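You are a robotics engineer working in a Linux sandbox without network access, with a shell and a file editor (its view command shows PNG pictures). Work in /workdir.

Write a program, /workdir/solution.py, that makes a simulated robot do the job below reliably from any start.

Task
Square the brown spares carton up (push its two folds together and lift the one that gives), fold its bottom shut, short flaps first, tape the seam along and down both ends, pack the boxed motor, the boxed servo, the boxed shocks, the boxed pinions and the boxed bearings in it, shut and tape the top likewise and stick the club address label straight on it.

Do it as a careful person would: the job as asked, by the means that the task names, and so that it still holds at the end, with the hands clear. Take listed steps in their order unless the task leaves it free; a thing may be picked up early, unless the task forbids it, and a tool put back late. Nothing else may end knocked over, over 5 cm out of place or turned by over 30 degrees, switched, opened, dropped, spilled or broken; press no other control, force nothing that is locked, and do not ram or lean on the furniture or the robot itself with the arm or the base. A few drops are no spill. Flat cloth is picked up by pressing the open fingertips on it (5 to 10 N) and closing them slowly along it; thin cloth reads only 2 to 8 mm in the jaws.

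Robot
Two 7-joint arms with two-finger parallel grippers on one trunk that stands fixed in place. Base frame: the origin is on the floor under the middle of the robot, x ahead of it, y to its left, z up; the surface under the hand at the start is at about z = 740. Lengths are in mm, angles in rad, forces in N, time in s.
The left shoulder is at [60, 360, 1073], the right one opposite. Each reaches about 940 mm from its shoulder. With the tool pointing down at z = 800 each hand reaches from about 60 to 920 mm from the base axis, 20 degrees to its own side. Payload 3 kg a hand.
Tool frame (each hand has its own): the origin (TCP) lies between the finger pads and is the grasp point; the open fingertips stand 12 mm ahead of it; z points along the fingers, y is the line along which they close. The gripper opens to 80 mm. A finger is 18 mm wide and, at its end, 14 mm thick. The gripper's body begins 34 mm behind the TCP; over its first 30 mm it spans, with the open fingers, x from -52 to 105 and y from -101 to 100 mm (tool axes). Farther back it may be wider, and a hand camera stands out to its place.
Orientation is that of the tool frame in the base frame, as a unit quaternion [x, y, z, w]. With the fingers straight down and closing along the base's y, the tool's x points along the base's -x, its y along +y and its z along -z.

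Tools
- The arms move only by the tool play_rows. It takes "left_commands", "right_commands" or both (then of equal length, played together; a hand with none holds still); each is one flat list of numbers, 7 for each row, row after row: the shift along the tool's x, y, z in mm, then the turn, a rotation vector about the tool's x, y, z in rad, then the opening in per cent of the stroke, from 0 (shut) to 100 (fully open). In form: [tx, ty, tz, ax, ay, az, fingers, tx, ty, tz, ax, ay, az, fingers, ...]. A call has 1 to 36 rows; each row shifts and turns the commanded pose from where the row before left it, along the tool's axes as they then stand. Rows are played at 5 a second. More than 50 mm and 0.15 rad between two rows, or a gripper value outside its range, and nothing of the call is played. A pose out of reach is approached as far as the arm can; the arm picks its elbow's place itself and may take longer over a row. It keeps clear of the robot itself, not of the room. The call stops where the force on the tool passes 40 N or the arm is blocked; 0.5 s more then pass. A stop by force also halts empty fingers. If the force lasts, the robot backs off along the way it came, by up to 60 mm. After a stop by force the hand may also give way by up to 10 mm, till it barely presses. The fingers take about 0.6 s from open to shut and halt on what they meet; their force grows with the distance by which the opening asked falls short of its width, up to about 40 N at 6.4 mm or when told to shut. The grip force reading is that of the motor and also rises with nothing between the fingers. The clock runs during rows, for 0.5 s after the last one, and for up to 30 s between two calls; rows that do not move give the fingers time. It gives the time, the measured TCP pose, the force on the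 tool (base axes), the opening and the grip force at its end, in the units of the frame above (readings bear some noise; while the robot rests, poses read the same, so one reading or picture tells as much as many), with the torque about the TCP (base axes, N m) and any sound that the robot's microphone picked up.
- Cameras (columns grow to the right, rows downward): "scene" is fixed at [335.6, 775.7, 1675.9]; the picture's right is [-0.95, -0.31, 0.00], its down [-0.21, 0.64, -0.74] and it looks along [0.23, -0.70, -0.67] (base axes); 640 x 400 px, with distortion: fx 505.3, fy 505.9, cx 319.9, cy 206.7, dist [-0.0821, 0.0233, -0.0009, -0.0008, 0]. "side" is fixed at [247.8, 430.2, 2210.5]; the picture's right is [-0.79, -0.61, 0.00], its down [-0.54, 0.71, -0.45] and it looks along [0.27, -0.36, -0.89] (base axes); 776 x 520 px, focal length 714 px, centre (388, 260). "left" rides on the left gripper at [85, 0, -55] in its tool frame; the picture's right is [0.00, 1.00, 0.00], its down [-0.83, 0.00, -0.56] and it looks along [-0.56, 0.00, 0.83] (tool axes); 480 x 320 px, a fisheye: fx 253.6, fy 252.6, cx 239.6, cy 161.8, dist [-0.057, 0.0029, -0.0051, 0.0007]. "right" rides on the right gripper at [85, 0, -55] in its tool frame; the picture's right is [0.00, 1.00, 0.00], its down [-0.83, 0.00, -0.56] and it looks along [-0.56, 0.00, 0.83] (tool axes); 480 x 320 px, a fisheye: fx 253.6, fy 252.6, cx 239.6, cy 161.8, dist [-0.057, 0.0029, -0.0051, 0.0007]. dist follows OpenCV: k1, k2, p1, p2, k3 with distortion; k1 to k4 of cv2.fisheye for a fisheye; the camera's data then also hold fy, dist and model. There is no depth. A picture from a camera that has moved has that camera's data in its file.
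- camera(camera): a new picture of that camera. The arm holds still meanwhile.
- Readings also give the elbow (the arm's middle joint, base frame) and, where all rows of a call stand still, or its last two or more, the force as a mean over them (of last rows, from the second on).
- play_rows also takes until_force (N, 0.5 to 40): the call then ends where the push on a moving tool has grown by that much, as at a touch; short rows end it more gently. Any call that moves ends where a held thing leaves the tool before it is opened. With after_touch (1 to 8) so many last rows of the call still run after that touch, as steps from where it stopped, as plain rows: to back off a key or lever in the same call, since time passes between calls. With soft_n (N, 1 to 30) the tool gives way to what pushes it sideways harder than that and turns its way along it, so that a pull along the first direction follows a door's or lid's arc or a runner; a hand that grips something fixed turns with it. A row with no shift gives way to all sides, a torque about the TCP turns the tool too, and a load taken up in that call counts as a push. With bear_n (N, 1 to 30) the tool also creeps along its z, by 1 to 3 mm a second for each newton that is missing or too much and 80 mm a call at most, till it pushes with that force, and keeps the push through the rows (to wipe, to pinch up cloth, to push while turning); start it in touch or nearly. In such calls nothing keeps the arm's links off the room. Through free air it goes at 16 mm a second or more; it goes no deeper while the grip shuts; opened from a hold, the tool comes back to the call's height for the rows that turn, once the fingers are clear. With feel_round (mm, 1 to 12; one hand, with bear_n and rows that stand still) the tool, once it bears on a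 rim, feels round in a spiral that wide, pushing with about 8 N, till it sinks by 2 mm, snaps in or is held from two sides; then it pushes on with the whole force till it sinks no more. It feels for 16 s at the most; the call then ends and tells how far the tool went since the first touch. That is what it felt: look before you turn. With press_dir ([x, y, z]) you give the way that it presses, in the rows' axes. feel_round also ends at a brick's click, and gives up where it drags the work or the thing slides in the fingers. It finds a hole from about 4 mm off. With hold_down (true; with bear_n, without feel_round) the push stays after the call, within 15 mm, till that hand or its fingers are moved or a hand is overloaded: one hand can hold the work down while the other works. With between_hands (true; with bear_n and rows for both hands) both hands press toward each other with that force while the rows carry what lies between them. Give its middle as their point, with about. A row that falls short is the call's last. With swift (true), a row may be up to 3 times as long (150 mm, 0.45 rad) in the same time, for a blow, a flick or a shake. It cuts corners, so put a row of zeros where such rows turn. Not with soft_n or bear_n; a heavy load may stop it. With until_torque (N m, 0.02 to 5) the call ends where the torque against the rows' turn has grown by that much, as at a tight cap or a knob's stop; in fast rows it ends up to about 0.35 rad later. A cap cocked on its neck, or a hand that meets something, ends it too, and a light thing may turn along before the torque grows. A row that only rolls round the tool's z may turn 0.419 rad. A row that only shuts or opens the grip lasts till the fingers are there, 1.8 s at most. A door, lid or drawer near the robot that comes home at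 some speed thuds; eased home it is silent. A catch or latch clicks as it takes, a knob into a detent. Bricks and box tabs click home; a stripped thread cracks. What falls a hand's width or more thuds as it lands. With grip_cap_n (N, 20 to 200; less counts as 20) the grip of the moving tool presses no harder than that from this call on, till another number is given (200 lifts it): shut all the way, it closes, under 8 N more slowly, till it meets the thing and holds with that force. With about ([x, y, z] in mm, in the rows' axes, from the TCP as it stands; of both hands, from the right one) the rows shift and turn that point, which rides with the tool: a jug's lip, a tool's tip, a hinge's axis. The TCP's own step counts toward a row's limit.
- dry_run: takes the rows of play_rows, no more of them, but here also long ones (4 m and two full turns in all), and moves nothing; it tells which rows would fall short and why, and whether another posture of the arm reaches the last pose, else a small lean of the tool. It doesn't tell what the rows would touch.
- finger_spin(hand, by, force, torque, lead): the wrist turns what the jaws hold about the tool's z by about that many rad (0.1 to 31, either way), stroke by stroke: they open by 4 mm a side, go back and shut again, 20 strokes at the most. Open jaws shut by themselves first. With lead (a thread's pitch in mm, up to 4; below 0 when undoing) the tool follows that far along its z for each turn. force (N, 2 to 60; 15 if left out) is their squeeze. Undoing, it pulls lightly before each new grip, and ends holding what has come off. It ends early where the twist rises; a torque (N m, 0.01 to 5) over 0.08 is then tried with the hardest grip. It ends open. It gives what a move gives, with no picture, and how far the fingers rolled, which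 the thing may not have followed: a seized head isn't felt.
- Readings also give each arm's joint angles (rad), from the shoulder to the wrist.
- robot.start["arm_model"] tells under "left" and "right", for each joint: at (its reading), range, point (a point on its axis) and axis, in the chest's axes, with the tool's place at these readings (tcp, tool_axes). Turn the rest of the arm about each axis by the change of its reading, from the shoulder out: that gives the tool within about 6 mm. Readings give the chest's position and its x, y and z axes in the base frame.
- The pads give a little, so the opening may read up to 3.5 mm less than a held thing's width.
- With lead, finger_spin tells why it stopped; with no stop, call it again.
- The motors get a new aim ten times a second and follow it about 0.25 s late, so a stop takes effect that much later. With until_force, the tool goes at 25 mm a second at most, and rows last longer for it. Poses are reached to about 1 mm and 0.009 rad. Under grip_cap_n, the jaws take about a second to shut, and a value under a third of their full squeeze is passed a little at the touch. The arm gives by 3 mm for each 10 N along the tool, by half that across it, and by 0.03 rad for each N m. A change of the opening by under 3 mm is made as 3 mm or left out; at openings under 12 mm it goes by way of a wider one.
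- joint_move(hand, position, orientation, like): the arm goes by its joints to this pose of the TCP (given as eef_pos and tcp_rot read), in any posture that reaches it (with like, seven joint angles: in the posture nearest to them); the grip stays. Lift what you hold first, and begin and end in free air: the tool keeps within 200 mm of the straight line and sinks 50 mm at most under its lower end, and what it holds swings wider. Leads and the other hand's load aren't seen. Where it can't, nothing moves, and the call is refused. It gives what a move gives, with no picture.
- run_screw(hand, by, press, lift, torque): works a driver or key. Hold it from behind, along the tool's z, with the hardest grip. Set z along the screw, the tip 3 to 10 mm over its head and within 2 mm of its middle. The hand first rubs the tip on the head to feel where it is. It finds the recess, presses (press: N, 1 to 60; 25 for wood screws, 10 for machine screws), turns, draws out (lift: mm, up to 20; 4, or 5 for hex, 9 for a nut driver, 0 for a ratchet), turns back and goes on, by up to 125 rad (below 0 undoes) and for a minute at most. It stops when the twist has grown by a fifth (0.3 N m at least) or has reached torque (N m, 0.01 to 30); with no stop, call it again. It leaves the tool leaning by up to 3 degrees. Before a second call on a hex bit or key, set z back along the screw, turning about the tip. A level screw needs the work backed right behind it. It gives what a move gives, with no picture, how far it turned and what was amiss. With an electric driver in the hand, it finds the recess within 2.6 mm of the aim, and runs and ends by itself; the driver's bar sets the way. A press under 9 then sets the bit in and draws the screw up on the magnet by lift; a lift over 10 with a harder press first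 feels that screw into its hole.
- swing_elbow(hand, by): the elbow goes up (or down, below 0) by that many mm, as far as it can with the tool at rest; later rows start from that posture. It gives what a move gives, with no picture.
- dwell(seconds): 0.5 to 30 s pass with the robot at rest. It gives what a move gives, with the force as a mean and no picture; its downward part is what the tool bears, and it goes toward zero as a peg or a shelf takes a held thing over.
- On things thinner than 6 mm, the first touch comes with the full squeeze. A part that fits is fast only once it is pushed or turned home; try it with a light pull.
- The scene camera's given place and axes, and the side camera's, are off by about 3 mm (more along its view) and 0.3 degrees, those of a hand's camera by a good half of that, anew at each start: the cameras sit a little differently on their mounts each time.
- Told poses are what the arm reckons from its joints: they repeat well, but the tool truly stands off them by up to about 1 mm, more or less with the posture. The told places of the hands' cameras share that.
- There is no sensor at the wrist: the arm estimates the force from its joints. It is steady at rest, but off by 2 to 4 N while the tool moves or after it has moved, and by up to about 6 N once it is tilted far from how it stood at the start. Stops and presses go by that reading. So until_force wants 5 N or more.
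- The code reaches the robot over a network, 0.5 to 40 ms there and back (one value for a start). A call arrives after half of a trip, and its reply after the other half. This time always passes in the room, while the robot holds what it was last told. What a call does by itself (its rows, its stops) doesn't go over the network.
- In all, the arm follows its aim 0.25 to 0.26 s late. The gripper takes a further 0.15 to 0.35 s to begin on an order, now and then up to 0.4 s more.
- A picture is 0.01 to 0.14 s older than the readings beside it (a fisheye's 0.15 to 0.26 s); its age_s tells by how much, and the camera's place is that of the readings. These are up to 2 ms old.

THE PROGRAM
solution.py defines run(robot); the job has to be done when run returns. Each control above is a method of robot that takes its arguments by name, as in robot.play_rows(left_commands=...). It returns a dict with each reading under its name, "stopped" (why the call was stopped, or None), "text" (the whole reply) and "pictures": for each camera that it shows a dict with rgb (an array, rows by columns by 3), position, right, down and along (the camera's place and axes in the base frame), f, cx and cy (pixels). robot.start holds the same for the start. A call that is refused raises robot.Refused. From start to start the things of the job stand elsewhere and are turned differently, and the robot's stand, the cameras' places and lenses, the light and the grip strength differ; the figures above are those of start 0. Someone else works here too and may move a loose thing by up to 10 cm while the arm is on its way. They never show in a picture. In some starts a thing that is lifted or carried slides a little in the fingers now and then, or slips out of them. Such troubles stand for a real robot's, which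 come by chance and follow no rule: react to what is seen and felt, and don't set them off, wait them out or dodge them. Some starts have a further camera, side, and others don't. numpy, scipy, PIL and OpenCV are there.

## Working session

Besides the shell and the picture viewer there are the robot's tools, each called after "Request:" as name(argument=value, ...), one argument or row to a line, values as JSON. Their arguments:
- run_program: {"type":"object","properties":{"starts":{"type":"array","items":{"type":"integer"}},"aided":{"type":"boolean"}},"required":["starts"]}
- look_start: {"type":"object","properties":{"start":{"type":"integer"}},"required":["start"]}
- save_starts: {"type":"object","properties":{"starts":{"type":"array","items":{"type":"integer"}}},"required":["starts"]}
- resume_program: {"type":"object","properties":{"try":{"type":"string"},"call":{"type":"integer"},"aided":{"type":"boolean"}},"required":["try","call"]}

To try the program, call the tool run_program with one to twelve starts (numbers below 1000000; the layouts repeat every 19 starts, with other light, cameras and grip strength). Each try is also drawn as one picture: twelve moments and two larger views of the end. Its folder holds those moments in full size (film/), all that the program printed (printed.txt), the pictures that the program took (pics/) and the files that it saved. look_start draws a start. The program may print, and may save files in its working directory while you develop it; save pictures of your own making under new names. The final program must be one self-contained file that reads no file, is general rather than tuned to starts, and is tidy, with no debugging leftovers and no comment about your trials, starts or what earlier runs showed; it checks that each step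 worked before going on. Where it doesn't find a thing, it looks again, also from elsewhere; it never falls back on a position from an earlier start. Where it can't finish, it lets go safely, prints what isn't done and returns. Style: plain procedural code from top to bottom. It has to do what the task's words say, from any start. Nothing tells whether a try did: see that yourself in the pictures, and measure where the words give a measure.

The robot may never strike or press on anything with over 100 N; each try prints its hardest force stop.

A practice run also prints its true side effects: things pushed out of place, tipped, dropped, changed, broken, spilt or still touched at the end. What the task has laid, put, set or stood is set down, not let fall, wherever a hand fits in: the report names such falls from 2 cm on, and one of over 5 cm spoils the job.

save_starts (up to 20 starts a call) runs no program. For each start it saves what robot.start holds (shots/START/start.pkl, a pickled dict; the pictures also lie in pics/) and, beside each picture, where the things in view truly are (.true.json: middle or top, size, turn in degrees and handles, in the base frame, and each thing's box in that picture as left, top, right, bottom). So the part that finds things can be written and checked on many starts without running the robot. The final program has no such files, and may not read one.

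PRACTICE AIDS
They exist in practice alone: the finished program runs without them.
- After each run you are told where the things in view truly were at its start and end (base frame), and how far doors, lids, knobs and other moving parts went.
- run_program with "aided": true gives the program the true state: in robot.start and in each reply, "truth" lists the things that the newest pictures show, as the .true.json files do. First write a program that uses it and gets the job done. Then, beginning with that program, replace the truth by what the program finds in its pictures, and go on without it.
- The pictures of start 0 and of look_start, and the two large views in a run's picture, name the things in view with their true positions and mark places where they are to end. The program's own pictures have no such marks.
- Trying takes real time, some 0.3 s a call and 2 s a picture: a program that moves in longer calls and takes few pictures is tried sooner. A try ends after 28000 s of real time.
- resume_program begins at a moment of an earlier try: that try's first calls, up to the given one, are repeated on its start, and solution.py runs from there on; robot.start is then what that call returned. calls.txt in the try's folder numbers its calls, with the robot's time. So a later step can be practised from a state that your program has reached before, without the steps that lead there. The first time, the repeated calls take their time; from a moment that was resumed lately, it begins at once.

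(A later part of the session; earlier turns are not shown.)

```bash
cd /workdir; cat see.py
```

```text
# Seeing

def project(view, points):
    """Pixels of these points in a hand camera's picture."""
    q = (points - np.array(view['position'])) @ np.transpose([view['right'], view['down'], view['along']])
    r = np.maximum(np.hypot(q[..., 0], q[..., 1]), 1e-9)
    angle = np.arctan2(r, q[..., 2])
    scale = angle * np.polyval([*view['dist'][::-1], 1], np.minimum(angle, 1.3) ** 2) / r
    return np.stack([view['cx'] + view['f'] * scale * q[..., 0], view['cy'] + view['fy'] * scale * q[..., 1]], -1).astype(np.float32)


def sample(view, layer, points):
    """A layer of the picture at an array of points with two axes; 0 where the camera does not see them."""
    pixels = project(view, points)
    return cv2.remap(view[layer], pixels[..., 0], pixels[..., 1], cv2.INTER_LINEAR)


def ramp(value, low, high):
    return np.clip((value - low) / (high - low), 0, 1).astype(np.float32)


def develop(picture, hand):
    """Add layers that tell how surely each pixel is of a colour.

    The colour cast is judged from the wooden table: roughly from the camera's first picture, which shows much of it, then from this one.
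    """
    view = dict(picture)
    rgb = cv2.GaussianBlur(picture['rgb'].astype(np.float32) + 2, (0, 0), 0.6) * S['gains'].get(hand, 1)
    rows, columns = np.indices(rgb.shape[:2])
    aside = abs(columns - view['cx'])
    seen = (np.hypot(aside, rows - view['cy']) < 240) & ~((rows > 222) & (aside > 78) & (aside < rows - 80)) & (rows < 305 - aside / 9)
    hue, sat, value = cv2.split(cv2.cvtColor(rgb, cv2.COLOR_RGB2HSV))
    wood = seen & (hue > 18) & (hue < 60) & (sat > 0.18) & (value > 50)
    if wood.mean() > 0.05:
        gains = np.float32([1.18, 1, 0.755] / np.median(rgb[wood] / rgb[wood][:, 1:2], axis=0))
        S['gains'].setdefault(hand, gains)
        rgb *= gains
    hue, sat, value = cv2.split(cv2.cvtColor(rgb, cv2.COLOR_RGB2HSV))
    tint = lambda low, high, least: ramp(abs(wrap(hue - (low + high) / 2)) - (high - low) / 2, 2, -2) * ramp(sat, least - 0.04, least + 0.04)
    layers = dict(red=tint(-15, 17, 0.15), orange=tint(17, 29.5, 0.33), yellow=tint(42, 62, 0.4), green=tint(85, 180, 0.12),
                  blue=tint(195, 245, 0.2), tape=tint(22, 56, 0.57), white=ramp(sat, 0.18, 0.1) * ramp(value, 60, 90), seen=np.ones_like(hue))
    layers['wood'] = tint(27, 50, 0.12) * ramp(sat, 0.6, 0.5) * ramp(value, 20, 35)
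    layers['thing'] = 1 - layers['wood']
    _, patches, sizes, _ = cv2.connectedComponentsWithStats(np.uint8(seen & (layers['wood'] > 0.5)), connectivity=4)
    layers['table'] = layers['wood'] * np.float32(sizes[patches, 4] > 2000)
    bright = value / cv2.dilate(cv2.blur(value * layers['white'] + 1, (9, 9)), np.ones((41, 41)))
    layers['paper'] = cv2.morphologyEx(layers['white'] * ramp(bright, 0.55, 0.75), cv2.MORPH_CLOSE, np.ones((7, 7)))
    layers['vivid'] = layers['thing'] * ramp(sat, 0.35, 0.45) * ramp(value, 40, 60)
    layers['dark'] = layers['thing'] * ramp(bright, 0.7, 0.5)
    for name, layer in layers.items():
        view[name] = layer * seen
    view['light'] = np.log(rgb + 10)
    return view


def photos(*hands):
    wait(0.5)
    return [develop(S['robot'].camera(camera=hand)['pictures'][hand], hand) for hand in hands]


def plane(centre, half, step, yaw=0):
    """A square grid of points on a level plane, its columns counting along that heading."""
    line = np.arange(-round(half / step), round(half / step) + 1) * step
    return centre + line[None, :, None] * heading(yaw) + line[:, None, None] * heading(yaw + 90)


def fit_solid(view, colours, parts, guess, span, yaws, others=0.6):
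    """Fit the silhouette of convex parts to the pixels of these colours, coarsely and then finely. Returns centre, yaw and score."""
    centre, step = np.array(guess, float), 2.0
    size = abs(np.vstack(parts)[:, :2]).max() * 1.3 + 15
    for _ in range(3):
        fits, middle = [], round(size / step)
        for yaw in yaws:
            R, grid = rot(Z, yaw), plane(centre, size + span, step, yaw)
            eye, inside = (view['position'] - centre) @ R, np.zeros((2 * middle + 1,) * 2, np.uint8)
            for part in parts:
                cells = (eye + (part - eye) * eye[2] / (eye[2] - part[:, 2:]))[:, :2] / step + middle
                cv2.fillConvexPoly(inside, cv2.convexHull(np.int32(np.round(16 * cells))), 1, shift=4)
            ring = (cv2.distanceTransform(1 - inside, cv2.DIST_L2, 3) < 9 / step) - inside
            layer = np.clip(sum(sample(view, colour, grid) for colour in colours), others * sample(view, 'thing', grid), 1)
            table = cv2.matchTemplate(layer, np.float32((inside - ring.astype(float)) / inside.sum()), cv2.TM_CCORR)
            _, score, _, place = cv2.minMaxLoc(table)
            fits.append((centre + R[:, :2] @ (np.array(place) - (len(table) - 1) / 2) * step, yaw, score))
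        centre, yaw, score = max(fits, key=lambda fit: fit[2])
        yaws = yaw + np.linspace(-1, 1, 7) * (yaws[1] - yaws[0])
        span, step = 3 * step + 0.1 * span, max(step / 2, size / 150)
    return centre, yaw, score


def block(xs, ys, zs):
    return np.array([[x, y, z] for x in xs for y in ys for z in zs], float)


BOXES = {'motor': ('red', 42, 62, 40), 'servo': ('blue', 44, 56, 26), 'shocks': ('green', 36, 66, 22),
         'pinions': ('yellow', 40, 44, 20), 'bearings': ('orange', 32, 40, 24)}
HANDLE = block((-152, -22), (-28, -6), (-15, 11))
HUB_UP, PLATE_UP, ON_EDGE = np.eye(3), rot(X, 180), rot(Y, -21) @ rot(X, -90)


def share(view, layer, centre, yaw, across, along):
    """How much of a level rectangle is of this colour."""
    return sample(view, layer, centre + plane(0 * Z, 0.5, 0.04) * [across, along, 0] @ rot(Z, yaw).T).mean()


def peaks(likely, grid, count):
    for _ in range(count):
        _, top, _, place = cv2.minMaxLoc(likely)
        if top > 1e-3:
            yield grid[place[1], place[0]]
        cv2.circle(likely, place, 18, 0, -1)


def box_size(name, top):
    """A box's width, length and height, by the face that it lies on."""
    height, *others = sorted(BOXES[name][1:], key=lambda edge: abs(TABLE + edge - top[2]))
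    return np.array([*sorted(others), height], float)


def fit_box(view, name, guess, labelled, *known):
    """Fit a box whose top is labelled, or plain and then judged more strictly. At a new place, it must show its colour and table all round."""
    colour, (across, along, height) = BOXES[name][0], box_size(name, guess)
    top, yaw, score = fit_solid(view, (colour, 'white'), [block((-across / 2, across / 2), (-along / 2, along / 2), (0, -height))],
                                guess, 24, np.arange(0, 180, 7.5))
    on_top = lambda layer, margin=0: share(view, layer, top, yaw, across + margin, along + margin)
    score *= (min(1, on_top('white') / 0.1) if labelled else on_top(colour, -5) ** 2) * on_top('seen', 20) ** 2
    if not known or norm(top - known[0]) > 8:
        sides = [(top + (size / 2 + 9) * heading(yaw + 90 * k), yaw + 90 * k) for k, size in enumerate((across, along) * 2)]
        alone = min(max(share(view, 'wood', spot - down * Z, way, 4, 24) for down in (0, height)) for spot, way in sides)
        score *= min(1, on_top(colour) / 0.1) * min(1, 0.65 + 0.45 * alone)
    return top, yaw, score if labelled else max(0, score) ** 2


def find_box(views, name, *known):
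    """The middle of a box's top, the heading of its short side and the score. If its label does not show, it may have tumbled."""
    colour, *edges = BOXES[name]
    fits = [(None, 0, 0)]
    for height, labelled in [(edges[2], True)] + [(edge, False) for edge in edges]:
        middle = np.array([*(known[0][:2] if known else (600, 80)), TABLE + height])
        grid = plane(middle, 170 if known else 600, 3.0)
        for view in views:
            local = lambda layer, cells: cv2.blur(sample(view, layer, grid), (cells, cells))
            likely = local(colour, 17) * local('white' if labelled else colour, 7) * local('wood', 41)
            fits += [fit_box(view, name, guess, labelled, *known) for guess in [middle] * len(known) + list(peaks(likely, grid, 3))]
        if labelled and max(fit[2] for fit in fits) > 0.7:
            break
    return max(fits, key=lambda fit: fit[2])


def disc(radius, *heights):
    """Points round the axis of the gun's roll."""
    return np.array([[38 + radius * cos(t), 8.5 + radius * sin(t), z] for t in range(0, 360, 15) for z in heights])


def gun_likeness(view, centre, R):
    """How much of the gun's handle and roll shows in the right colours."""
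    sight = unit((view['position'] - centre) @ R)
    on = lambda layer, points: sample(view, layer, (centre + points @ R.T)[None])[0]
    face = [on('red', disc(22, 22)), on('tape', disc(46, 22))] if sight[2] > 0 else on('white', disc(12, -29))
    areas = [*np.maximum(0, (disc(1, 0) - disc(0, 0)) @ sight), 13.5 * abs(sight[2])]
    roll = np.average([*on('tape', disc(54, 0)), np.mean(face)], weights=areas)
    return roll * on('red', block(range(-140, -40, 10), (-17,), (-2,))).mean()


def find_gun(views):
    """The tape gun by its red handle and the roll beyond: its middle, its heading, the score and how it lies."""
    grid, fits = plane(np.array([600, -280, 780]), 360, 3.0), [(None, 0, 0, HUB_UP)]
    for view in views:
        local = lambda layer, cells: cv2.blur(sample(view, layer, grid), (cells, cells))
        for guess in peaks(local('red', 7) * local('wood', 21), grid, 5):
            handle, along, score = fit_solid(view, ('red',), [block((-65, 65), (-11, 11), (0, -26))], guess, 70, np.arange(0, 180, 7.5), 0)
            for yaw, lie in product((along, along - 180) if score > 0.3 else (), (HUB_UP, PLATE_UP, ON_EDGE)):
                centre = handle + rot(Z, yaw) @ [84, 18 * lie[2, 2], -11]
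                sure = score * min(1, share(view, 'tape', centre + 38 * heading(yaw) + 25 * Z, yaw, 100, 100) / 0.1)
                if lie is ON_EDGE:
                    parts = [HANDLE @ lie.T, disc(54, -26, 22) @ lie.T]
                    centre, yaw, sure = fit_solid(view, ('red', 'tape'), parts, centre + 20 * Z, 40, yaw + np.arange(-24, 25, 6.0))
                elif lie is HUB_UP and sure > 0.25:
                    centre = fit_solid(view, ('red',), [HANDLE, disc(37, 22)], centre, 12, yaw + np.array([0, 1]))[0]
                fits.append((centre, wrap(yaw), sure * gun_likeness(view, centre, rot(Z, yaw) @ lie), lie))
    return max(fits, key=lambda fit: fit[2])


def find_label(views, near=(850, 130), span=220):
    """The label, with its dark feeder behind and beside it: its middle, the heading of its long side and the score."""
    grid, fits = plane(np.array([*near[:2], 815]), span + 70, 3.0), [(None, 0, 0)]
    for view in views:
        local = lambda layer, cells: cv2.blur(sample(view, layer, grid), (cells, cells))
        for guess in peaks(local('paper', 23) * local('dark', 47) * local('wood', 71), grid, 4):
            top, yaw, score = fit_solid(view, ('paper',), [block((-57, 57), (-38, 38), (0,))], guess, 40, np.arange(-60, 61, 6.0), 0)
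            feeder = [share(view, 'dark', top + rot(Z, yaw) @ [x, y, 0], yaw, *size)
                      for x, y, size in ((74, 0, (18, 100)), (20, 52, (100, 12)), (20, -52, (100, 12)))]
            fits.append((top, yaw, score * min(feeder)))
    return max(fits, key=lambda fit: fit[2])


# The carton's state is the height of its top or rim, the angles of its long and short upper flaps (90 is shut), and its skew.

FLAT, TUBE, ON_FLAPS, UPRIGHT = 750, 888, 912, 843
TUCKED, TAPED = 88, 90
FLAP = 70
CELL, WAYS = 1.5, 8


def states(top, longs=(0,), shorts=(0,), skews=(0,)):
    return [(top, long, short, skew) for long in longs for short in shorts for skew in skews]


def carton_panels(top, long, short, skew):
    """The carton as flat panels, each a corner and two sides."""
    ring = np.array([[x + y * sin(skew), y, 0] for x, y in ((-102, -72), (102, -72), (102, 72), (-102, 72))])
    sides = list(zip(ring, np.roll(ring, -1, 0) - ring))
    if top == FLAT:
        panels = [((x, y, -2), (run, 0, 5), 70 * Y) for x, run in ((-170, 137), (170, -197)) for y in (-121, 51)]
        panels += [((-170, -51, -2), 340 * X, 102 * Y)]
    elif top == TUBE:
        panels = [(corner[[0, 2, 1]] + [0, y, -72], side[[0, 2, 1]], run * Y) for corner, side in sides for y, run in ((-121, 70), (-51, 102), (51, 70))]
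    else:
        panels = [((-104, -24, 3), 208 * X, 48 * Y)] * (long == TAPED)
        for (corner, side), angle, sunk in zip(sides, (long, short) * 2, (0, 4) * 2):
            flap = (FLAP + sunk / 2) * (Z * cos(angle) + np.cross(Z, unit(side)) * sin(angle))
            panels += [(corner - sunk * Z, side, (TABLE + sunk - top) * Z), (corner - sunk * Z, side, flap)]
    return np.array(panels, float) + [top * Z, 0 * Z, 0 * Z]


def seen_edges(panels, eye):
    """Points along the panels' edges that no panel hides from the eye, and the edges' directions there."""
    edges = [edge for corner, u, v in panels for edge in ((corner, u), (corner + v, u), (corner, v), (corner + u, v))]
    marks = [(start + side * share, unit(side)) for start, side in edges for share in np.arange(4.5, norm(side), 9) / norm(side)]
    points, ways = np.transpose(marks, (1, 0, 2))
    shows = np.ones(len(points), bool)
    for corner, u, v in panels:
        frame = np.linalg.inv([u, v, unit(np.cross(u, v))])
        p, e = (points - corner) @ frame, (eye - corner) @ frame
        hit = p + (e - p) * p[:, 2:] / (p[:, 2:] - e[2] + 1e-9)
        shows &= ~((p[:, 2] * np.sign(e[2]) < -2.5) & (abs(hit[:, :2] - 0.5) < 0.505).all(1))
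    return points[shows], ways[shows]


def edge_maps(view, origin):
    """For each direction, how much more surely than round about a straight edge runs through each cell of a level grid."""
    grid = plane(origin, 390, CELL)
    light = cv2.GaussianBlur(sample(view, 'light', grid), (0, 0), 0.6)
    seen = cv2.erode(np.float32(sample(view, 'seen', grid) > 0.99), np.ones((7, 7)))[..., None]
    dx, dy = [seen * cv2.Sobel(light, -1, order, 1 - order) / (8 * CELL) for order in (1, 0)]
    (v, u), maps = np.mgrid[-5:6, -5:6], []
    for angle in np.arange(WAYS) * 180 / WAYS:
        line = np.float32(np.clip(1 - abs(v * cos(angle) - u * sin(angle)), 0, 1) * (np.hypot(u, v) <= 5))
        strength = (cv2.filter2D(np.float32(dy * cos(angle) - dx * sin(angle)), -1, line / line.sum()) ** 2).sum(2)
        sure = cv2.GaussianBlur(strength / (strength + 0.025 ** 2), (0, 0), 1.0)
        maps.append(sure - cv2.blur(sure, (17, 17)) - 0.05 * seen[..., 0])
    return np.array(maps)


def edge_scores(view, maps, origin, panels, shifts):
    """How well the panels' edges lie on those of the picture, for a table of shifts along y and x.

    Edges that coincide count once, and the camera may be a few mm off its told place.
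    """
    eye = np.array(view['position'])
    points, ways = seen_edges(panels, eye)
    scale = (eye[2] - origin[2]) / (eye[2] - points[:, 2:])
    places = (eye - origin + (points - eye) * scale)[:, :2]
    ways = ways + (points - eye) * ways[:, 2:] / (eye[2] - points[:, 2:])
    way = np.round(np.arctan2(ways[:, 1], ways[:, 0]) / np.pi * WAYS).astype(int) % WAYS
    crowd = (np.clip(1 - cdist(places, places) / 12, 0, 1) * (way == way[:, None])).sum(1)
    cells = np.round((places[..., None] + scale[..., None] * shifts) / CELL).astype(int) + maps.shape[1] // 2
    cells = np.clip(cells, 0, maps.shape[1] - 1)
    table = np.tensordot(np.float32(1 / crowd), maps[way[:, None, None], cells[:, 1, :, None], cells[:, 0, None, :]], 1)
    off = np.arange(-6, 6.1, shifts[1] - shifts[0]) ** 2
    return grey_dilation(table, structure=-0.12 * (off + off[:, None]))


def fit_carton(views, candidates, near, span, yaws):
    """The middle of the carton's top, its yaw, the score and its state, refined from the likeliest of these states."""
    origin = np.array([*near[:2], np.mean([state[0] for state in candidates])])
    maps = [edge_maps(view, origin) for view in views]

    def best(options, yaws, centre, span, step, doubt=0):
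        shifts, fits = np.arange(-span, span + step / 2, step), []
        for state in options:
            for yaw in yaws:
                panels = carton_panels(*state) @ rot(Z, yaw).T + [centre * [1, 1, 0], 0 * Z, 0 * Z]
                table = np.mean([edge_scores(*pair, origin, panels, shifts) for pair in zip(views, maps)], axis=0)
                _, score, _, (i, j) = cv2.minMaxLoc(table - doubt * np.hypot(shifts, shifts[:, None]))
                fits.append((np.array([centre[0] + shifts[i], centre[1] + shifts[j], state[0]]), yaw, score, state))
        return max(fits, key=lambda fit: fit[2])

    def refined(top, yaw, _, state):
        for k, step in ((3, 2), (1, 5), (2, 5)) * 2:
            top, yaw, score, state = best([state], yaw + np.arange(-3, 3.1, 0.5), top, 5, 0.5)
            if state[0] != FLAT and state[k] < TUCKED and (k == 3 or state[0] != TUBE):
                top, yaw, score, state = best([(*state[:k], state[k] + step * n, *state[k + 1:]) for n in range(-3, 4)], [yaw], top, 4, 1)
        return top, yaw, score, state

    rough = sorted([best([state], yaws, origin, span, 3, 0.04 * (span < 200)) for state in candidates], key=lambda fit: -fit[2])
    return max([refined(*fit) for fit in rough[:3]], key=lambda fit: fit[2])
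```

```bash
cd /workdir; cat plan.py
```

```text
# Looking round, and recovering

def resting(hand):
    return np.array([480, S['work'][1] + SIDE[hand] * 290, 1080])


def rest():
    """Both hands up, open and back on their own sides, with the elbows in an easy posture."""
    lift_hands()
    S['grip'].update(left=80, right=80)
    poses = [(resting(hand), tool(-Z, heading(SIDE[hand] * 135))) for hand in HANDS]
    with suppress(Short):
        travel(*poses)
    for hand, (p, R) in zip(HANDS, poses):
        if abs(S['read'][hand + '_joint angles'][2]) > 0.7 or norm(aim(hand)[0] - p) > 10:
            posture(hand, (p, R), [0, -0.2, 0, 2.3, 0, 0.9, -0.8])


def draw_back():
    """Get the hands clear after a miss, and set down what they still hold."""
    with suppress(Missed):
        retrace()
    if not holding():
        S['held'] = None
        jaws(*[S['grip'][hand] or 50 for hand in HANDS])
    with suppress(Short):
        move(*[shifted(hand, 10 * Z - 20 * aim(hand)[1][:, 2]) for hand in HANDS], speed=60)
    lift_hands()
    if holding():
        S['held'][3]()
    rest()


def attempt(act, *arguments):
    """Tell whether something went through without a miss."""
    with suppress(Missed):
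        act(*arguments)
        return True
    for _ in range(4):
        with suppress(Missed):
            draw_back()
            return False
    raise Failed('the hands do not get clear')


def photos_from(left=None, right=None):
    """Pictures from these poses of the hands, or from as near to them as the arms get."""
    if not attempt(travel, left, right):
        with suppress(Short):
            travel(left, right)
    return photos(*[hand for hand, target in zip(HANDS, (left, right)) if target])


def survey(shift=0):
    """Four pictures that cover the table; or four more, from a shifted place."""
    lift_hands(1080)
    S['grip'].update(left=80, right=80)
    S['survey'] = S['survey'] if shift else []
    for shots in ((((600, 230, 1280), (600, 80, TABLE), Y), ((600, -400, 1280), (600, -290, TABLE), -Y)),
                  (((480, 330, 1280), (540, 330, TABLE), -X), ((640, -170, 1230), (640, -70, TABLE), -Y))):
        S['survey'] += photos_from(*[camera_pose(np.add(eye, shift * (X + 0.6 * Z)), target, top) for eye, target, top in shots])
    return S['survey']


def shows_table(points):
    """Behind which of these points some picture, old or new, shows bare table."""
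    return np.max([sample(view, 'table', points) for view in S['views'] + S['survey']], axis=0) > 0.5


def find_on_table(name, find, least, *arguments):
    """Find a thing in the pictures of the table, taking new ones from elsewhere where it does not show well."""
    for shift in (-70, -140, None):
        centre, yaw, score, *side = find(S['survey'], *arguments)
        if score > (least if shift else 0.7 * least):
            return centre, yaw, *side
        if shift:
            survey(shift)
    raise Failed('the %s is not to be seen' % name)


def find_flat(views):
    return fit_carton(views, states(FLAT), (600, -150), 200, np.arange(-180, 180, 3.0))[:3]


def find_carton(candidates, near=None, yaw=None):
    """Look at the carton with both hands' cameras, and keep its pose and which of these states it is in."""
    near, yaw = S['carton'] if near is None else (near, yaw)
    lift_hands()
    S['grip'].update(left=80, right=80)
    for higher, turn in ((0, 12), (50, 45), (-30, 90), (20, 90)):
        eye = np.array([min(near[0], 600), np.clip(near[1], -170, -40), max(1130, near[2] + 330) + higher])
        S['close'] = photos_from(*[camera_pose(eye + SIDE[hand] * 215 * Y, near - SIDE[hand] * 80 * Y, SIDE[hand] * Y) for hand in HANDS])
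        top, turned, score, state = fit_carton(S['close'], candidates, near, 110, yaw + np.arange(-turn, turn + 1, 3.0))
        if score > 8:
            sure = norm((top - near)[:2]) < 45 and abs(turned - yaw) < turn
            near, yaw = top, turned
            if sure:
                S['carton'], S['state'] = (top, turned), state
                rest()
                return top, turned
    raise Failed('the carton does not look as it should')


# Carrying the boxes. To be packed, a box is taken across its length and near its top, as the hand does not fit into the carton.

TO_PACK = (0, 180), 4
TO_PARK = (0, 90, 180, 270), 10, 1.5
TO_ROBOT = [80 * heading(way) for way in range(120, 241, 20)]


def inside(points, centre, yaw, half):
    """Which points lie over a turned rectangle."""
    return (abs(((points - centre) @ rot(Z, yaw))[..., :2]) < half).all(-1)


def clashes(p, R, opening, name, spare=0):
    """How many points of the hand would be in something: a thing of the job, or where no picture shows bare table behind."""
    points = [block((-12, 0, 12), [s * (opening / 2 + d) for s in (-1, 1) for d in (4, 17)], (13, -10)),
              block((-27 - spare, 0, 27 + spare), np.linspace(-106 - spare, 106 + spare, 11), (-30, -70)),
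              block((-55 - spare, 66, 88, 110 + spare), (-23 - spare, 0, 23 + spare), (-44,))]
    points = p + np.vstack(points) @ R.T
    solids = S['solids'] + [(top, yaw, box_size(other, top)[:2] / 2 + 2) for other, (top, yaw) in S['boxes'].items() if other != name]
    with_wrist = np.vstack([points, p - 200 * R[:, 2] + block((-150, -75, 0), (-50, 0, 50), (-55,))])
    known = sum((inside(with_wrist, top, yaw, half) & (with_wrist[:, 2] < top[2])).sum() for top, yaw, half in solids)
    return 5 * known + (~shows_table(points[None])).sum()


def strain(hand, p, R):
    """How far a pose lies outside what the arm does with ease, or under the other arm; 3 and more is out of reach."""
    wrist, raised = [(p - back * R[:, 2] - [60, SIDE[hand] * 360, 0])[:2] for back in (200, 400)]
    camera = np.degrees(np.arctan2(R[1, 0], R[0, 0]) - np.arctan2(wrist[1], wrist[0]))
    crossing = min(SIDE[hand] * (S['work'][1] - p[1]), 720 - p[0])
    failed = sum(other == hand and (np.array(gap(tried, (p, R))) < (12, 0.3)).all() for other, tried in S['tried'])
    stretch = max(0, (340 - norm(wrist)) / 40, (max(norm(wrist), norm(raised)) - 770) / 8, (crossing - 20) / 20)
    return stretch + 3 * (abs(wrap(camera + SIDE[hand] * 45)) < 35) + 2 * failed


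def grips(name, top, yaw, turns, deep, right_cost=0):
    """Ways to take a box, so deep under its top, the freest first: cost, hand, pose and opening."""
    across, along, height = box_size(name, top)
    found, p = [(99, None, None, None)], top - min(deep, height - 18) * Z
    for hand in HANDS:
        for turn in turns:
            opening = min(80, (across if turn % 180 else along) + 18)
            for tilt in (0, 14, -14, 28):
                R = tool(-Z * cos(tilt) + heading(yaw + turn) * sin(tilt), heading(yaw + turn))
                if strain(hand, p, R) < 3:
                    liking = abs(tilt) / 20 + np.hypot(p[0] - 60, p[1] - SIDE[hand] * 360) / 2000 + right_cost * (hand == 'right')
                    found.append((clashes(p, R, opening, name) + strain(hand, p, R) + liking, hand, (p, R), opening))
    return sorted(found, key=lambda grip: grip[0])


def drags(name, top, shifts=TO_ROBOT):
    """Ways to slide a thing under two shut fingers, the freest first: cost, hand, pose and shift."""
    found = []
    for shift in shifts:
        lane = top + np.linspace(0.7, 1.4, 5)[:, None] * shift + np.linspace(-0.4, 0.4, 5)[:, None, None] * np.cross(Z, shift)
        blocked = (~bare(name, lane * [1, 1, 0] + TABLE * Z)).sum()
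        for hand in HANDS:
            for lean in (14, 26, 36):
                for camera in range(0, 360, 15):
                    R = tool(-Z * cos(lean) - unit(shift) * sin(lean), heading(camera))
                    p, _ = at(top, R, [-9 * np.tanh(9 * R[2, 0]), -14 * np.tanh(9 * R[2, 1]), 12])
                    if strain(hand, p, R) < 3:
                        cost = sum(clashes(p + share * shift + 2 * Z, R, 0, name) for share in (0, 0.5, 1))
                        found.append((cost + blocked + strain(hand, p, R) + lean / 30, hand, (p, R), shift))
    if not found:
        raise Failed('the %s is out of reach' % name)
    return sorted(found, key=lambda way: way[0])


def easiest(*arguments):
    """The cost of the best way to take a box."""
    return grips(*arguments)[0][0]


def look_at_box(name, *wishes):
    """Find a box anew from close by, with the hand that is likely to take it. Returns the hand that stands over it."""
    top, yaw = S['boxes'][name]
    way = grips(name, top, yaw, *wishes)[0]
    _, hand, (p, R), _ = way if way[1] else drags(name, top)[0]
    S['tried'].append((hand, (p, R)))
    S['grip'][hand] = 80
    travel(**{hand: (p - 235 * R[:, 2], R)})
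    go(hand, (p - 170 * R[:, 2], R))
    S['tried'].pop()
    S['views'] += photos(hand)
    seen, turned, score = find_box(S['views'][-1:], name, top)
    if score < 0.6:
        rest()
        survey()
        seen, turned = find_on_table('boxed ' + name, find_box, 0.55, name)
    S['boxes'][name] = seen, turned
    if norm(seen - top) > 15:
        raise Missed('the box has moved')
    return hand if score >= 0.6 else None


def hover(looked, hand, p, R, opening):
    """Bring a hand over a pose at a box, after the one that has looked at it."""
    if hand != looked:
        rest()
    S['tried'].append((hand, (p, R)))
    S['grip'][hand] = opening
    if gap(aim(hand), (p - 170 * R[:, 2], R))[1] > 0.1 or hand != looked:
        travel(**{hand: (p - 235 * R[:, 2], R)})
    go(hand, [(p - 170 * R[:, 2], R), (p - 60 * R[:, 2], R)], speed=150)


def slide(looked, hand, grip, shift):
    p, R = grip
    hover(looked, hand, p, R, 1)
    drag(hand, p, R, shift, 2.5)
    rest()


def pick(name, looked, *wishes):
    """Lift a box. Returns the hand, its axes in those of the box, and the height of its grasp."""
    top, yaw = S['boxes'][name]
    _, hand, (p, R), opening = grips(name, top, yaw, *wishes)[0]
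    hover(looked, hand, p, R, opening)
    reach_down(hand, p, R)
    grasp(hand, *box_size(name, top)[:2] + [-6, 6], lambda: put(hand, p, R))
    S['tried'].pop()
    go(hand, shifted(hand, 20 * Z), speed=50)
    go(hand, (np.array([*p[:2], 985]), R), speed=150)
    return hand, rot(Z, -yaw) @ R, p[2]


def put(hand, p, R):
    """Lower the held box to this pose and let go."""
    travel(**{hand: (np.array([*p[:2], 985]), R)}, speed=170)
    go(hand, (p + 25 * Z, R), speed=120)
    if not holding():
        raise Missed('the box has slipped out')
    go(hand, (p, R), speed=25, until_force=8)
    let_go(hand, min(80, max(20, width(hand)) + 9))
    go(hand, (np.array([*p[:2], 985]), R), speed=150)


def in_the_way(points, margin):
    return np.any([inside(points, centre, yaw, np.add(half, margin)) for centre, yaw, half in S['zones']], axis=0)


def open_carton(centre, yaw):
    """The room that the carton takes with its flaps spread."""
    return [(centre * [1, 1, 0] + z * Z, yaw, half) for z, half in ((900, (165, 80)), (875, (110, 148)))]


def bare(name, grid):
    """Where on a grid the table is free for this box."""
    free = shows_table(grid)
    for other, (centre, yaw) in S['boxes'].items():
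        spot = inside(grid, centre, yaw, box_size(other, centre)[:2] / 2 + 8)
        free = free | spot if other == name else free & ~spot
    return free


def parking(name, hand, held, height):
    """The nearest bare spot out of the way where the box can be set down and later taken up again, and its yaw there."""
    top = S['boxes'][name][0]
    grid = plane(np.array([550, S['work'][1] + 100, TABLE]), 550, 10.0)
    room = 10 * cv2.distanceTransform(np.uint8(bare(name, grid)), cv2.DIST_L2, 5)
    spots = grid[(room > 48) & ~in_the_way(grid, 45) & (SIDE[hand] * (grid[..., 1] - S['work'][1]) > -100)] * [1, 1, 0] + top * Z
    ways = []
    for spot in spots[np.argsort(norm(spots - top, axis=1))][::3]:
        for yaw in range(0, 360, 45):
            p, R = np.array([*spot[:2], height]), rot(Z, yaw) @ held
            cost = strain(hand, p, R) + clashes(p, R, 80, name) + clashes(p, R, 80, name, 14)
            if strain(hand, p, R) < 1 and (not ways or cost < ways[0][0]):
                ways = sorted(ways + [(cost + easiest(name, spot, yaw, *TO_PACK), spot, yaw)], key=lambda way: way[0])
        if ways and ways[0][0] < 0.65:
            break
    if not ways:
        raise Failed('there is no room to set the boxed %s aside' % name)
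    return ways[0][1:]


def park(name):
    """Set a box aside, or first draw it out of a place that is too tight for a grip."""
    S['solids'] = S['fixtures']
    looked = look_at_box(name, *TO_PARK)
    top, yaw = S['boxes'][name]
    if easiest(name, top, yaw, *TO_PARK) > 4:
        cost, hand, grip, shift = drags(name, top)[0]
        if cost < easiest(name, top, yaw, *TO_PARK):
            slide(looked, hand, grip, shift)
            S['boxes'][name] = top + shift, yaw
            return
    hand, held, height = pick(name, looked, *TO_PARK)
    S['solids'] = S['fixtures'] + open_carton(S['work'], 0)
    spot, yaw = parking(name, hand, held, height)
    put(hand, np.array([*spot[:2], height]), rot(Z, yaw) @ held)
    S['boxes'][name] = spot, yaw
    S['parked'].append(name)
    if hand == 'right':
        rest()


def pack_box(name, across, level, deep):
    """Put a box in the carton, or first set it where the hand has room to take it as it has to."""
    top, yaw = S['carton']
    S['solids'] = S['fixtures']
    looked = look_at_box(name, TO_PACK[0], deep)
    if easiest(name, *S['boxes'][name], TO_PACK[0], deep) > 2 + 5 * max(0, S['parked'].count(name) - 1):
        rest()
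        park(name)
        raise Missed('the box had to be moved first')
    hand, held, height = pick(name, looked, TO_PACK[0], deep)
    R = tool(-Z, heading(yaw + SIDE[hand] * 90)) @ tool(-Z, held[:, 0]).T @ held
    p = top + across * heading(yaw + 90)
    p[2] = max(809 + 22 * R[2, 0], level + height - TABLE + 2)
    put(hand, p, R)


# The steps of the job

def lay_out():
    """Find everything, and choose the work place: to the left of the tape gun and in good reach of both hands."""
    survey()
    S['boxes'] = {name: find_on_table('boxed ' + name, find_box, 0.55, name) for name in BOXES}
    gun, turn, _ = find_on_table('tape gun', find_gun, 0.5)
    S['home'] = gun
    S['label'] = label, along = find_on_table('label', find_label, 0.5)
    S['carton'] = centre, yaw = find_on_table('carton', find_flat, 5)
    S['views'], S['survey'] = S['survey'], []
    S['goal'] = goal = np.array([min(540, gun[0] - 125), gun[1] + 255, FLAT])
    S['work'] = work = np.array([558, np.clip(goal[1] + 70, -170, -70), 0])
    S['fixtures'] = [(label + 26 * heading(along) + 4 * Z, along, (64, 63)), (label + 4 * Z, along, (61, 42)), (gun + 26 * Z, turn, (158, 68))]
    S['zones'] = [(centre + (goal - centre) * share, yaw, (172, 123)) for share in np.linspace(0, 1, 6)]
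    S['zones'] += [(goal, yaw + wrap(-90 - yaw) * share, (172, 123)) for share in np.linspace(0, 1, 10)]
    S['zones'] += [(goal + 70 * Y, 0, (115, 240)), (goal + 70 * Y, 0, (30, 290)), (work, 0, (110, 230)), (gun - 40 * X, turn, (160, 60))]
    rest()


def make_room():
    """Set aside the boxes that lie where the carton or the hands will be, or that could not be taken from beside the open carton."""
    for _ in range(20):
        S['solids'] = S['fixtures'] + open_carton(S['work'], 0)
        names = [name for name, (top, yaw) in S['boxes'].items()
                 if in_the_way(top, 36) or (name not in S['parked'] and easiest(name, top, yaw, *TO_PACK) > 0.65)]
        if not names:
            return
        S['solids'] = S['fixtures']
        attempt(park, min(names, key=lambda name: easiest(name, *S['boxes'][name], *TO_PARK)))
    raise Failed('the boxes could not be cleared from the work place')


def lay_across():
    """Slide the flat carton until its folds lie to the left and to the right of the work place."""
    goal = S['goal']
    for _ in range(7):
        centre, yaw = find_carton(states(FLAT))
        turn = np.clip(wrap(-90 - yaw), -60, 60)
        if abs(turn) < 4 and norm(goal - centre) < 12:
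            return
        if attempt(slide_flat, centre, turn, goal):
            S['carton'] = goal, yaw + turn
    raise Failed('the flat carton does not slide into place')


def square():
    """The fold only gives if the fingertips meet it at its crease, so each new attempt sets them a little higher or lower."""
    for higher in (0, 1, -1, 0.5, -0.5, 1.5):
        lay_across()
        centre, yaw = S['carton']
        if attempt(square_up, centre, heading(yaw), higher):
            S['carton'] = centre - 70 * heading(yaw) + (TUBE - FLAT) * Z, yaw
        find_carton(states(FLAT) + states(TUBE))
        if S['state'][0] == TUBE:
            return
    raise Failed('the carton does not stay square')


def stand_up():
    """Stand the tube on its top flaps, with the seam pointing ahead."""
    work = S['work']
    for _ in range(7):
        top, yaw = S['carton']
        if S['state'][0] == TUBE:
            if attempt(roll_over, top - 74 * Z, -heading(yaw), 104, work + 861.5 * Z, (-30, 60), (25, 0), (30, 60, 50, 15)):
                S['carton'] = work + ON_FLAPS * Z, -90
        elif abs(yaw) < 6 and norm((top - work)[:2]) < 35:
            return
        elif attempt(turn_carton, top, -heading(yaw), work + ON_FLAPS * Z):
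            S['carton'] = work + ON_FLAPS * Z, 0
        find_carton(states(TUBE) + states(ON_FLAPS, skews=(-6, 0, 6)))
    raise Failed('the carton does not stand bottom up')


def open_wide():
    """Bend the flaps out of the hands' way: the long ones, and for packing the short ones too."""
    for _ in range(6):
        (top, yaw), (rim, long, short, skew) = S['carton'], S['state']
        if long > (-60 if rim == UPRIGHT else -25):
            attempt(spread, top, heading(yaw + 90), 72, 80, *((125, 8) if rim == UPRIGHT else (95, 0.5)))
        elif rim == UPRIGHT and short > -30:
            attempt(spread_short, top, heading(yaw))
        else:
            return
        find_carton(states(rim, (-74, -46, -15), {-45, short}, (skew,)))
    raise Failed('the flaps do not stay open')


def fold():
    """Fold the short flaps, and once they stay down, the long ones."""
    tucked = False
    for _ in range(7):
        (top, yaw), (rim, long, short, skew) = S['carton'], S['state']
        if tucked and long > 20:
            return
        if tucked and short == TUCKED:
            attempt(fold_long, top, heading(yaw + 90), rim == UPRIGHT)
            find_carton(states(rim, (-74, -46, -15, 15, 46), (TUCKED,)))
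        else:
            tucked = attempt(fold_short, top, heading(yaw))
            find_carton(states(rim, (long,), (-45, 0, 45, TUCKED), {skew, 0}))
    raise Failed('the flaps do not stay folded')


def overlook_gun(centre, R):
    """Count the gun as bare table in the pictures, since the hand passes over it."""
    for view in S['views'] + S['survey']:
        for part in (block((-158, -20), (-32, -4), (-15, 15)), block((-24, 100), (-50, 66), (-29, 29)), block((90, 160), (-68, -10), (-29, 29))):
            cv2.fillConvexPoly(view['table'], cv2.convexHull(np.int32(project(view, centre + part @ R.T))), 1)


def slide_gun(centre, R, *shifts):
    """Slide the gun by the top of its roll; if it stands on edge, that tips it on its side."""
    slide('right', *drags('gun', centre + R @ [38, 8.5, 0] + (54 - 25 * abs(R[2, 2])) * Z, shifts)[0][1:])


def fetch_gun(close_view):
    """Bring the gun back from where it has got to, or first tip it on its side or slide it to where its handle can be pinched."""
    survey().append(close_view)
    centre, yaw, lie = find_on_table('tape gun', find_gun, 0.4)
    G = rot(Z, yaw) @ lie
    rest()
    if lie is ON_EDGE:
        return slide_gun(centre, G, 90 * G[:, 2], -90 * G[:, 2])
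    overlook_gun(centre, G)
    outline, ways = centre + block(range(-150, 151, 30), (-35, 35), (-29,)) @ rot(Z, yaw).T, []
    for shift in [0 * X] + [reach * heading(way) for reach in (50, 110) for way in range(0, 360, 20)]:
        swept = outline + np.array([shift / 2, shift])[:, None]
        blocked = (~bare('gun', swept) | inside(swept, *S['carton'], (104, 74))).sum() + 4 if shift.any() else 0
        for facing in (-1, 1):
            p, R = centre + shift + G @ [-135, -18, 0], tool(-Z, facing * G[2, 2] * heading(yaw))
            ways.append((clashes(p, R, 44, 'gun') + 5 * strain('right', p, R) + blocked + norm(p - S['home']) / 40, shift, p, R, facing))
    _, shift, p, R, facing = min(ways, key=lambda way: way[0])
    if shift.any():
        return slide_gun(centre, G, shift)
    hover('right', 'right', p, R, 44)
    reach_down('right', p, R)
    bring_home = lambda: hang_gun(S['home'] + [-10, 36, 0], facing)
    grasp('right', 17, 30, bring_home)
    bring_home()


def gun_at_hand():
    """Tell whether the gun lies at its place, hub up and with room for the hand beside it. Else do something about that."""
    top, yaw = S['carton']
    S['solids'] = S['fixtures'][:2] + [(top + 55 * Z, yaw, (110, 80))]
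    view, = photos_from(right=(S['home'] + [-75, 0, 240], DOWN))
    centre, turn, score, lie = find_gun([view])
    if score < 0.45 or lie is not HUB_UP or abs(turn) > 25 or norm(centre - S['home']) > 52:
        attempt(fetch_gun, view)
    elif (centre - S['home'])[1] < 30 and share(view, 'vivid', centre + rot(Z, turn) @ [-28, -112, 53], turn, 84, 44) > 0.03:
        overlook_gun(centre, rot(Z, turn))
        attempt(slide_gun, centre, rot(Z, turn), (S['home'] + 40 - centre) * Y)
    else:
        S['gun'] = centre, turn
        return True
    return False


def use_gun():
    top, yaw = S['carton']
    hold_shut(top, heading(yaw))
    take_gun(*S['gun'])
    tape(top, heading(yaw))


def check_gun():
    """Make sure that the gun is back at its place. The job can go on even if it is not."""
    with suppress(Failed):
        for _ in range(12):
            if gun_at_hand():
                return rest()
            find_carton([S['state']])
    print('The tape gun is not back at its place.')
    rest()


def seal():
    for _ in range(30):
        (top, yaw), taped = S['carton'], False
        if abs(yaw) > 6 or norm((top - S['work'])[:2]) > 35:
            if attempt(roll_over, top - 34 * Z, heading(yaw + 90), 74, S['work'] + (top - 34) * Z, (0, 0), (25, 25), (0, 0, 0, 0)):
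                S['carton'] = S['work'] + top * Z, 0
        elif gun_at_hand() and attempt(use_gun):
            taped = True
            attempt(put_gun, *S['gun'])
        top, yaw = find_carton(states(S['state'][0], (TAPED, 46), (TUCKED,)))
        if taped and max(share(view, 'tape', top + 3 * Z, yaw, 190, 30) for view in S['close']) > 0.8:
            return check_gun()
    raise Failed('the tape does not hold')


def turn_over():
    work = S['work']
    for _ in range(3):
        top, yaw = S['carton']
        if attempt(roll_over, top - 67 * Z, heading(yaw + 90), 74, work + 809.5 * Z, (-180, 0), (-18, 0, 25), (35, 85, 85, 25)):
            S['carton'] = work + UPRIGHT * Z, 0
        find_carton(states(ON_FLAPS, (TAPED,), (TUCKED,)) + states(UPRIGHT))
        if S['state'][0] == UPRIGHT:
            return
    raise Failed('the carton does not stand top up')


def shows_in_carton(name):
    return max(share(view, BOXES[name][0], *S['carton'], 190, 130) for view in S['close'])


def pack():
    """Two piles in the middle of the carton, clear of where the short flaps swing in. A box that slips into it stays there."""
    S['fixtures'] = S['fixtures'] + open_carton(*S['carton'])
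    piles = {-38: TABLE + 4, 16: TABLE + 4}
    for name, deep in zip(BOXES, (2, -1, 4, 4, 4)):
        before, across = shows_in_carton(name), min(piles, key=piles.get)
        for _ in range(14):
            placed = attempt(pack_box, name, across, piles[across], deep)
            find_carton(states(UPRIGHT, (-72,), (-42,)))
            if shows_in_carton(name) - before > (0.005 if placed else 0.02):
                piles[across] += S['boxes'].pop(name)[0][2] - TABLE + 1
                break
        else:
            raise Failed('the boxed %s is not packed' % name)


def fetch_label():
    middle, yaw = S['label']
    seen, turned, score = find_label(photos_from(by_label(middle, heading(yaw), -60, 130)), middle, 100)
    if score < 0.45:
        rest()
        survey()
        seen, turned = find_on_table('label', find_label, 0.5)
        rest()
    S['label'] = seen, turned
    peel_label(seen, heading(turned))
    if share(photos('left')[0], 'paper', seen, turned, 90, 56) > 0.6:
        raise Missed('the label is still on its feeder')


def label():
    if not any(attempt(fetch_label) for _ in range(3)):
        raise Failed('the label does not come off its feeder')
    stick_label(*S['carton'])
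    top, yaw = find_carton(states(UPRIGHT, (TAPED,), (TUCKED,)))
    if max(share(view, 'paper', top + LABEL_ASIDE * heading(yaw + 90), yaw, 100, 64) for view in S['close']) < 0.7:
        raise Failed('the label is not to be seen on the carton')


STEPS = [('find the things', lay_out), ('make room', make_room), ('square the carton up', square), ('stand it bottom up', stand_up),
         ('open the bottom flaps', open_wide), ('fold the bottom', fold), ('tape the bottom', seal), ('turn the carton over', turn_over),
         ('open the top flaps', open_wide), ('pack the boxes', pack), ('fold the top', fold), ('tape the top', seal), ('stick the label on', label)]


def run(robot):
    begin(robot)
    S.update(work=np.array([558, -100, 0]), parked=[], tried=[], gains={})
    for k, (_, step) in enumerate(STEPS):
        try:
            step()
        except Exception as trouble:
            print('Stopped: %s. Not done: %s.' % (trouble, ', '.join(name for name, _ in STEPS[k:])))
            with suppress(Failed, robot.Refused):
                attempt(draw_back)
            return
```

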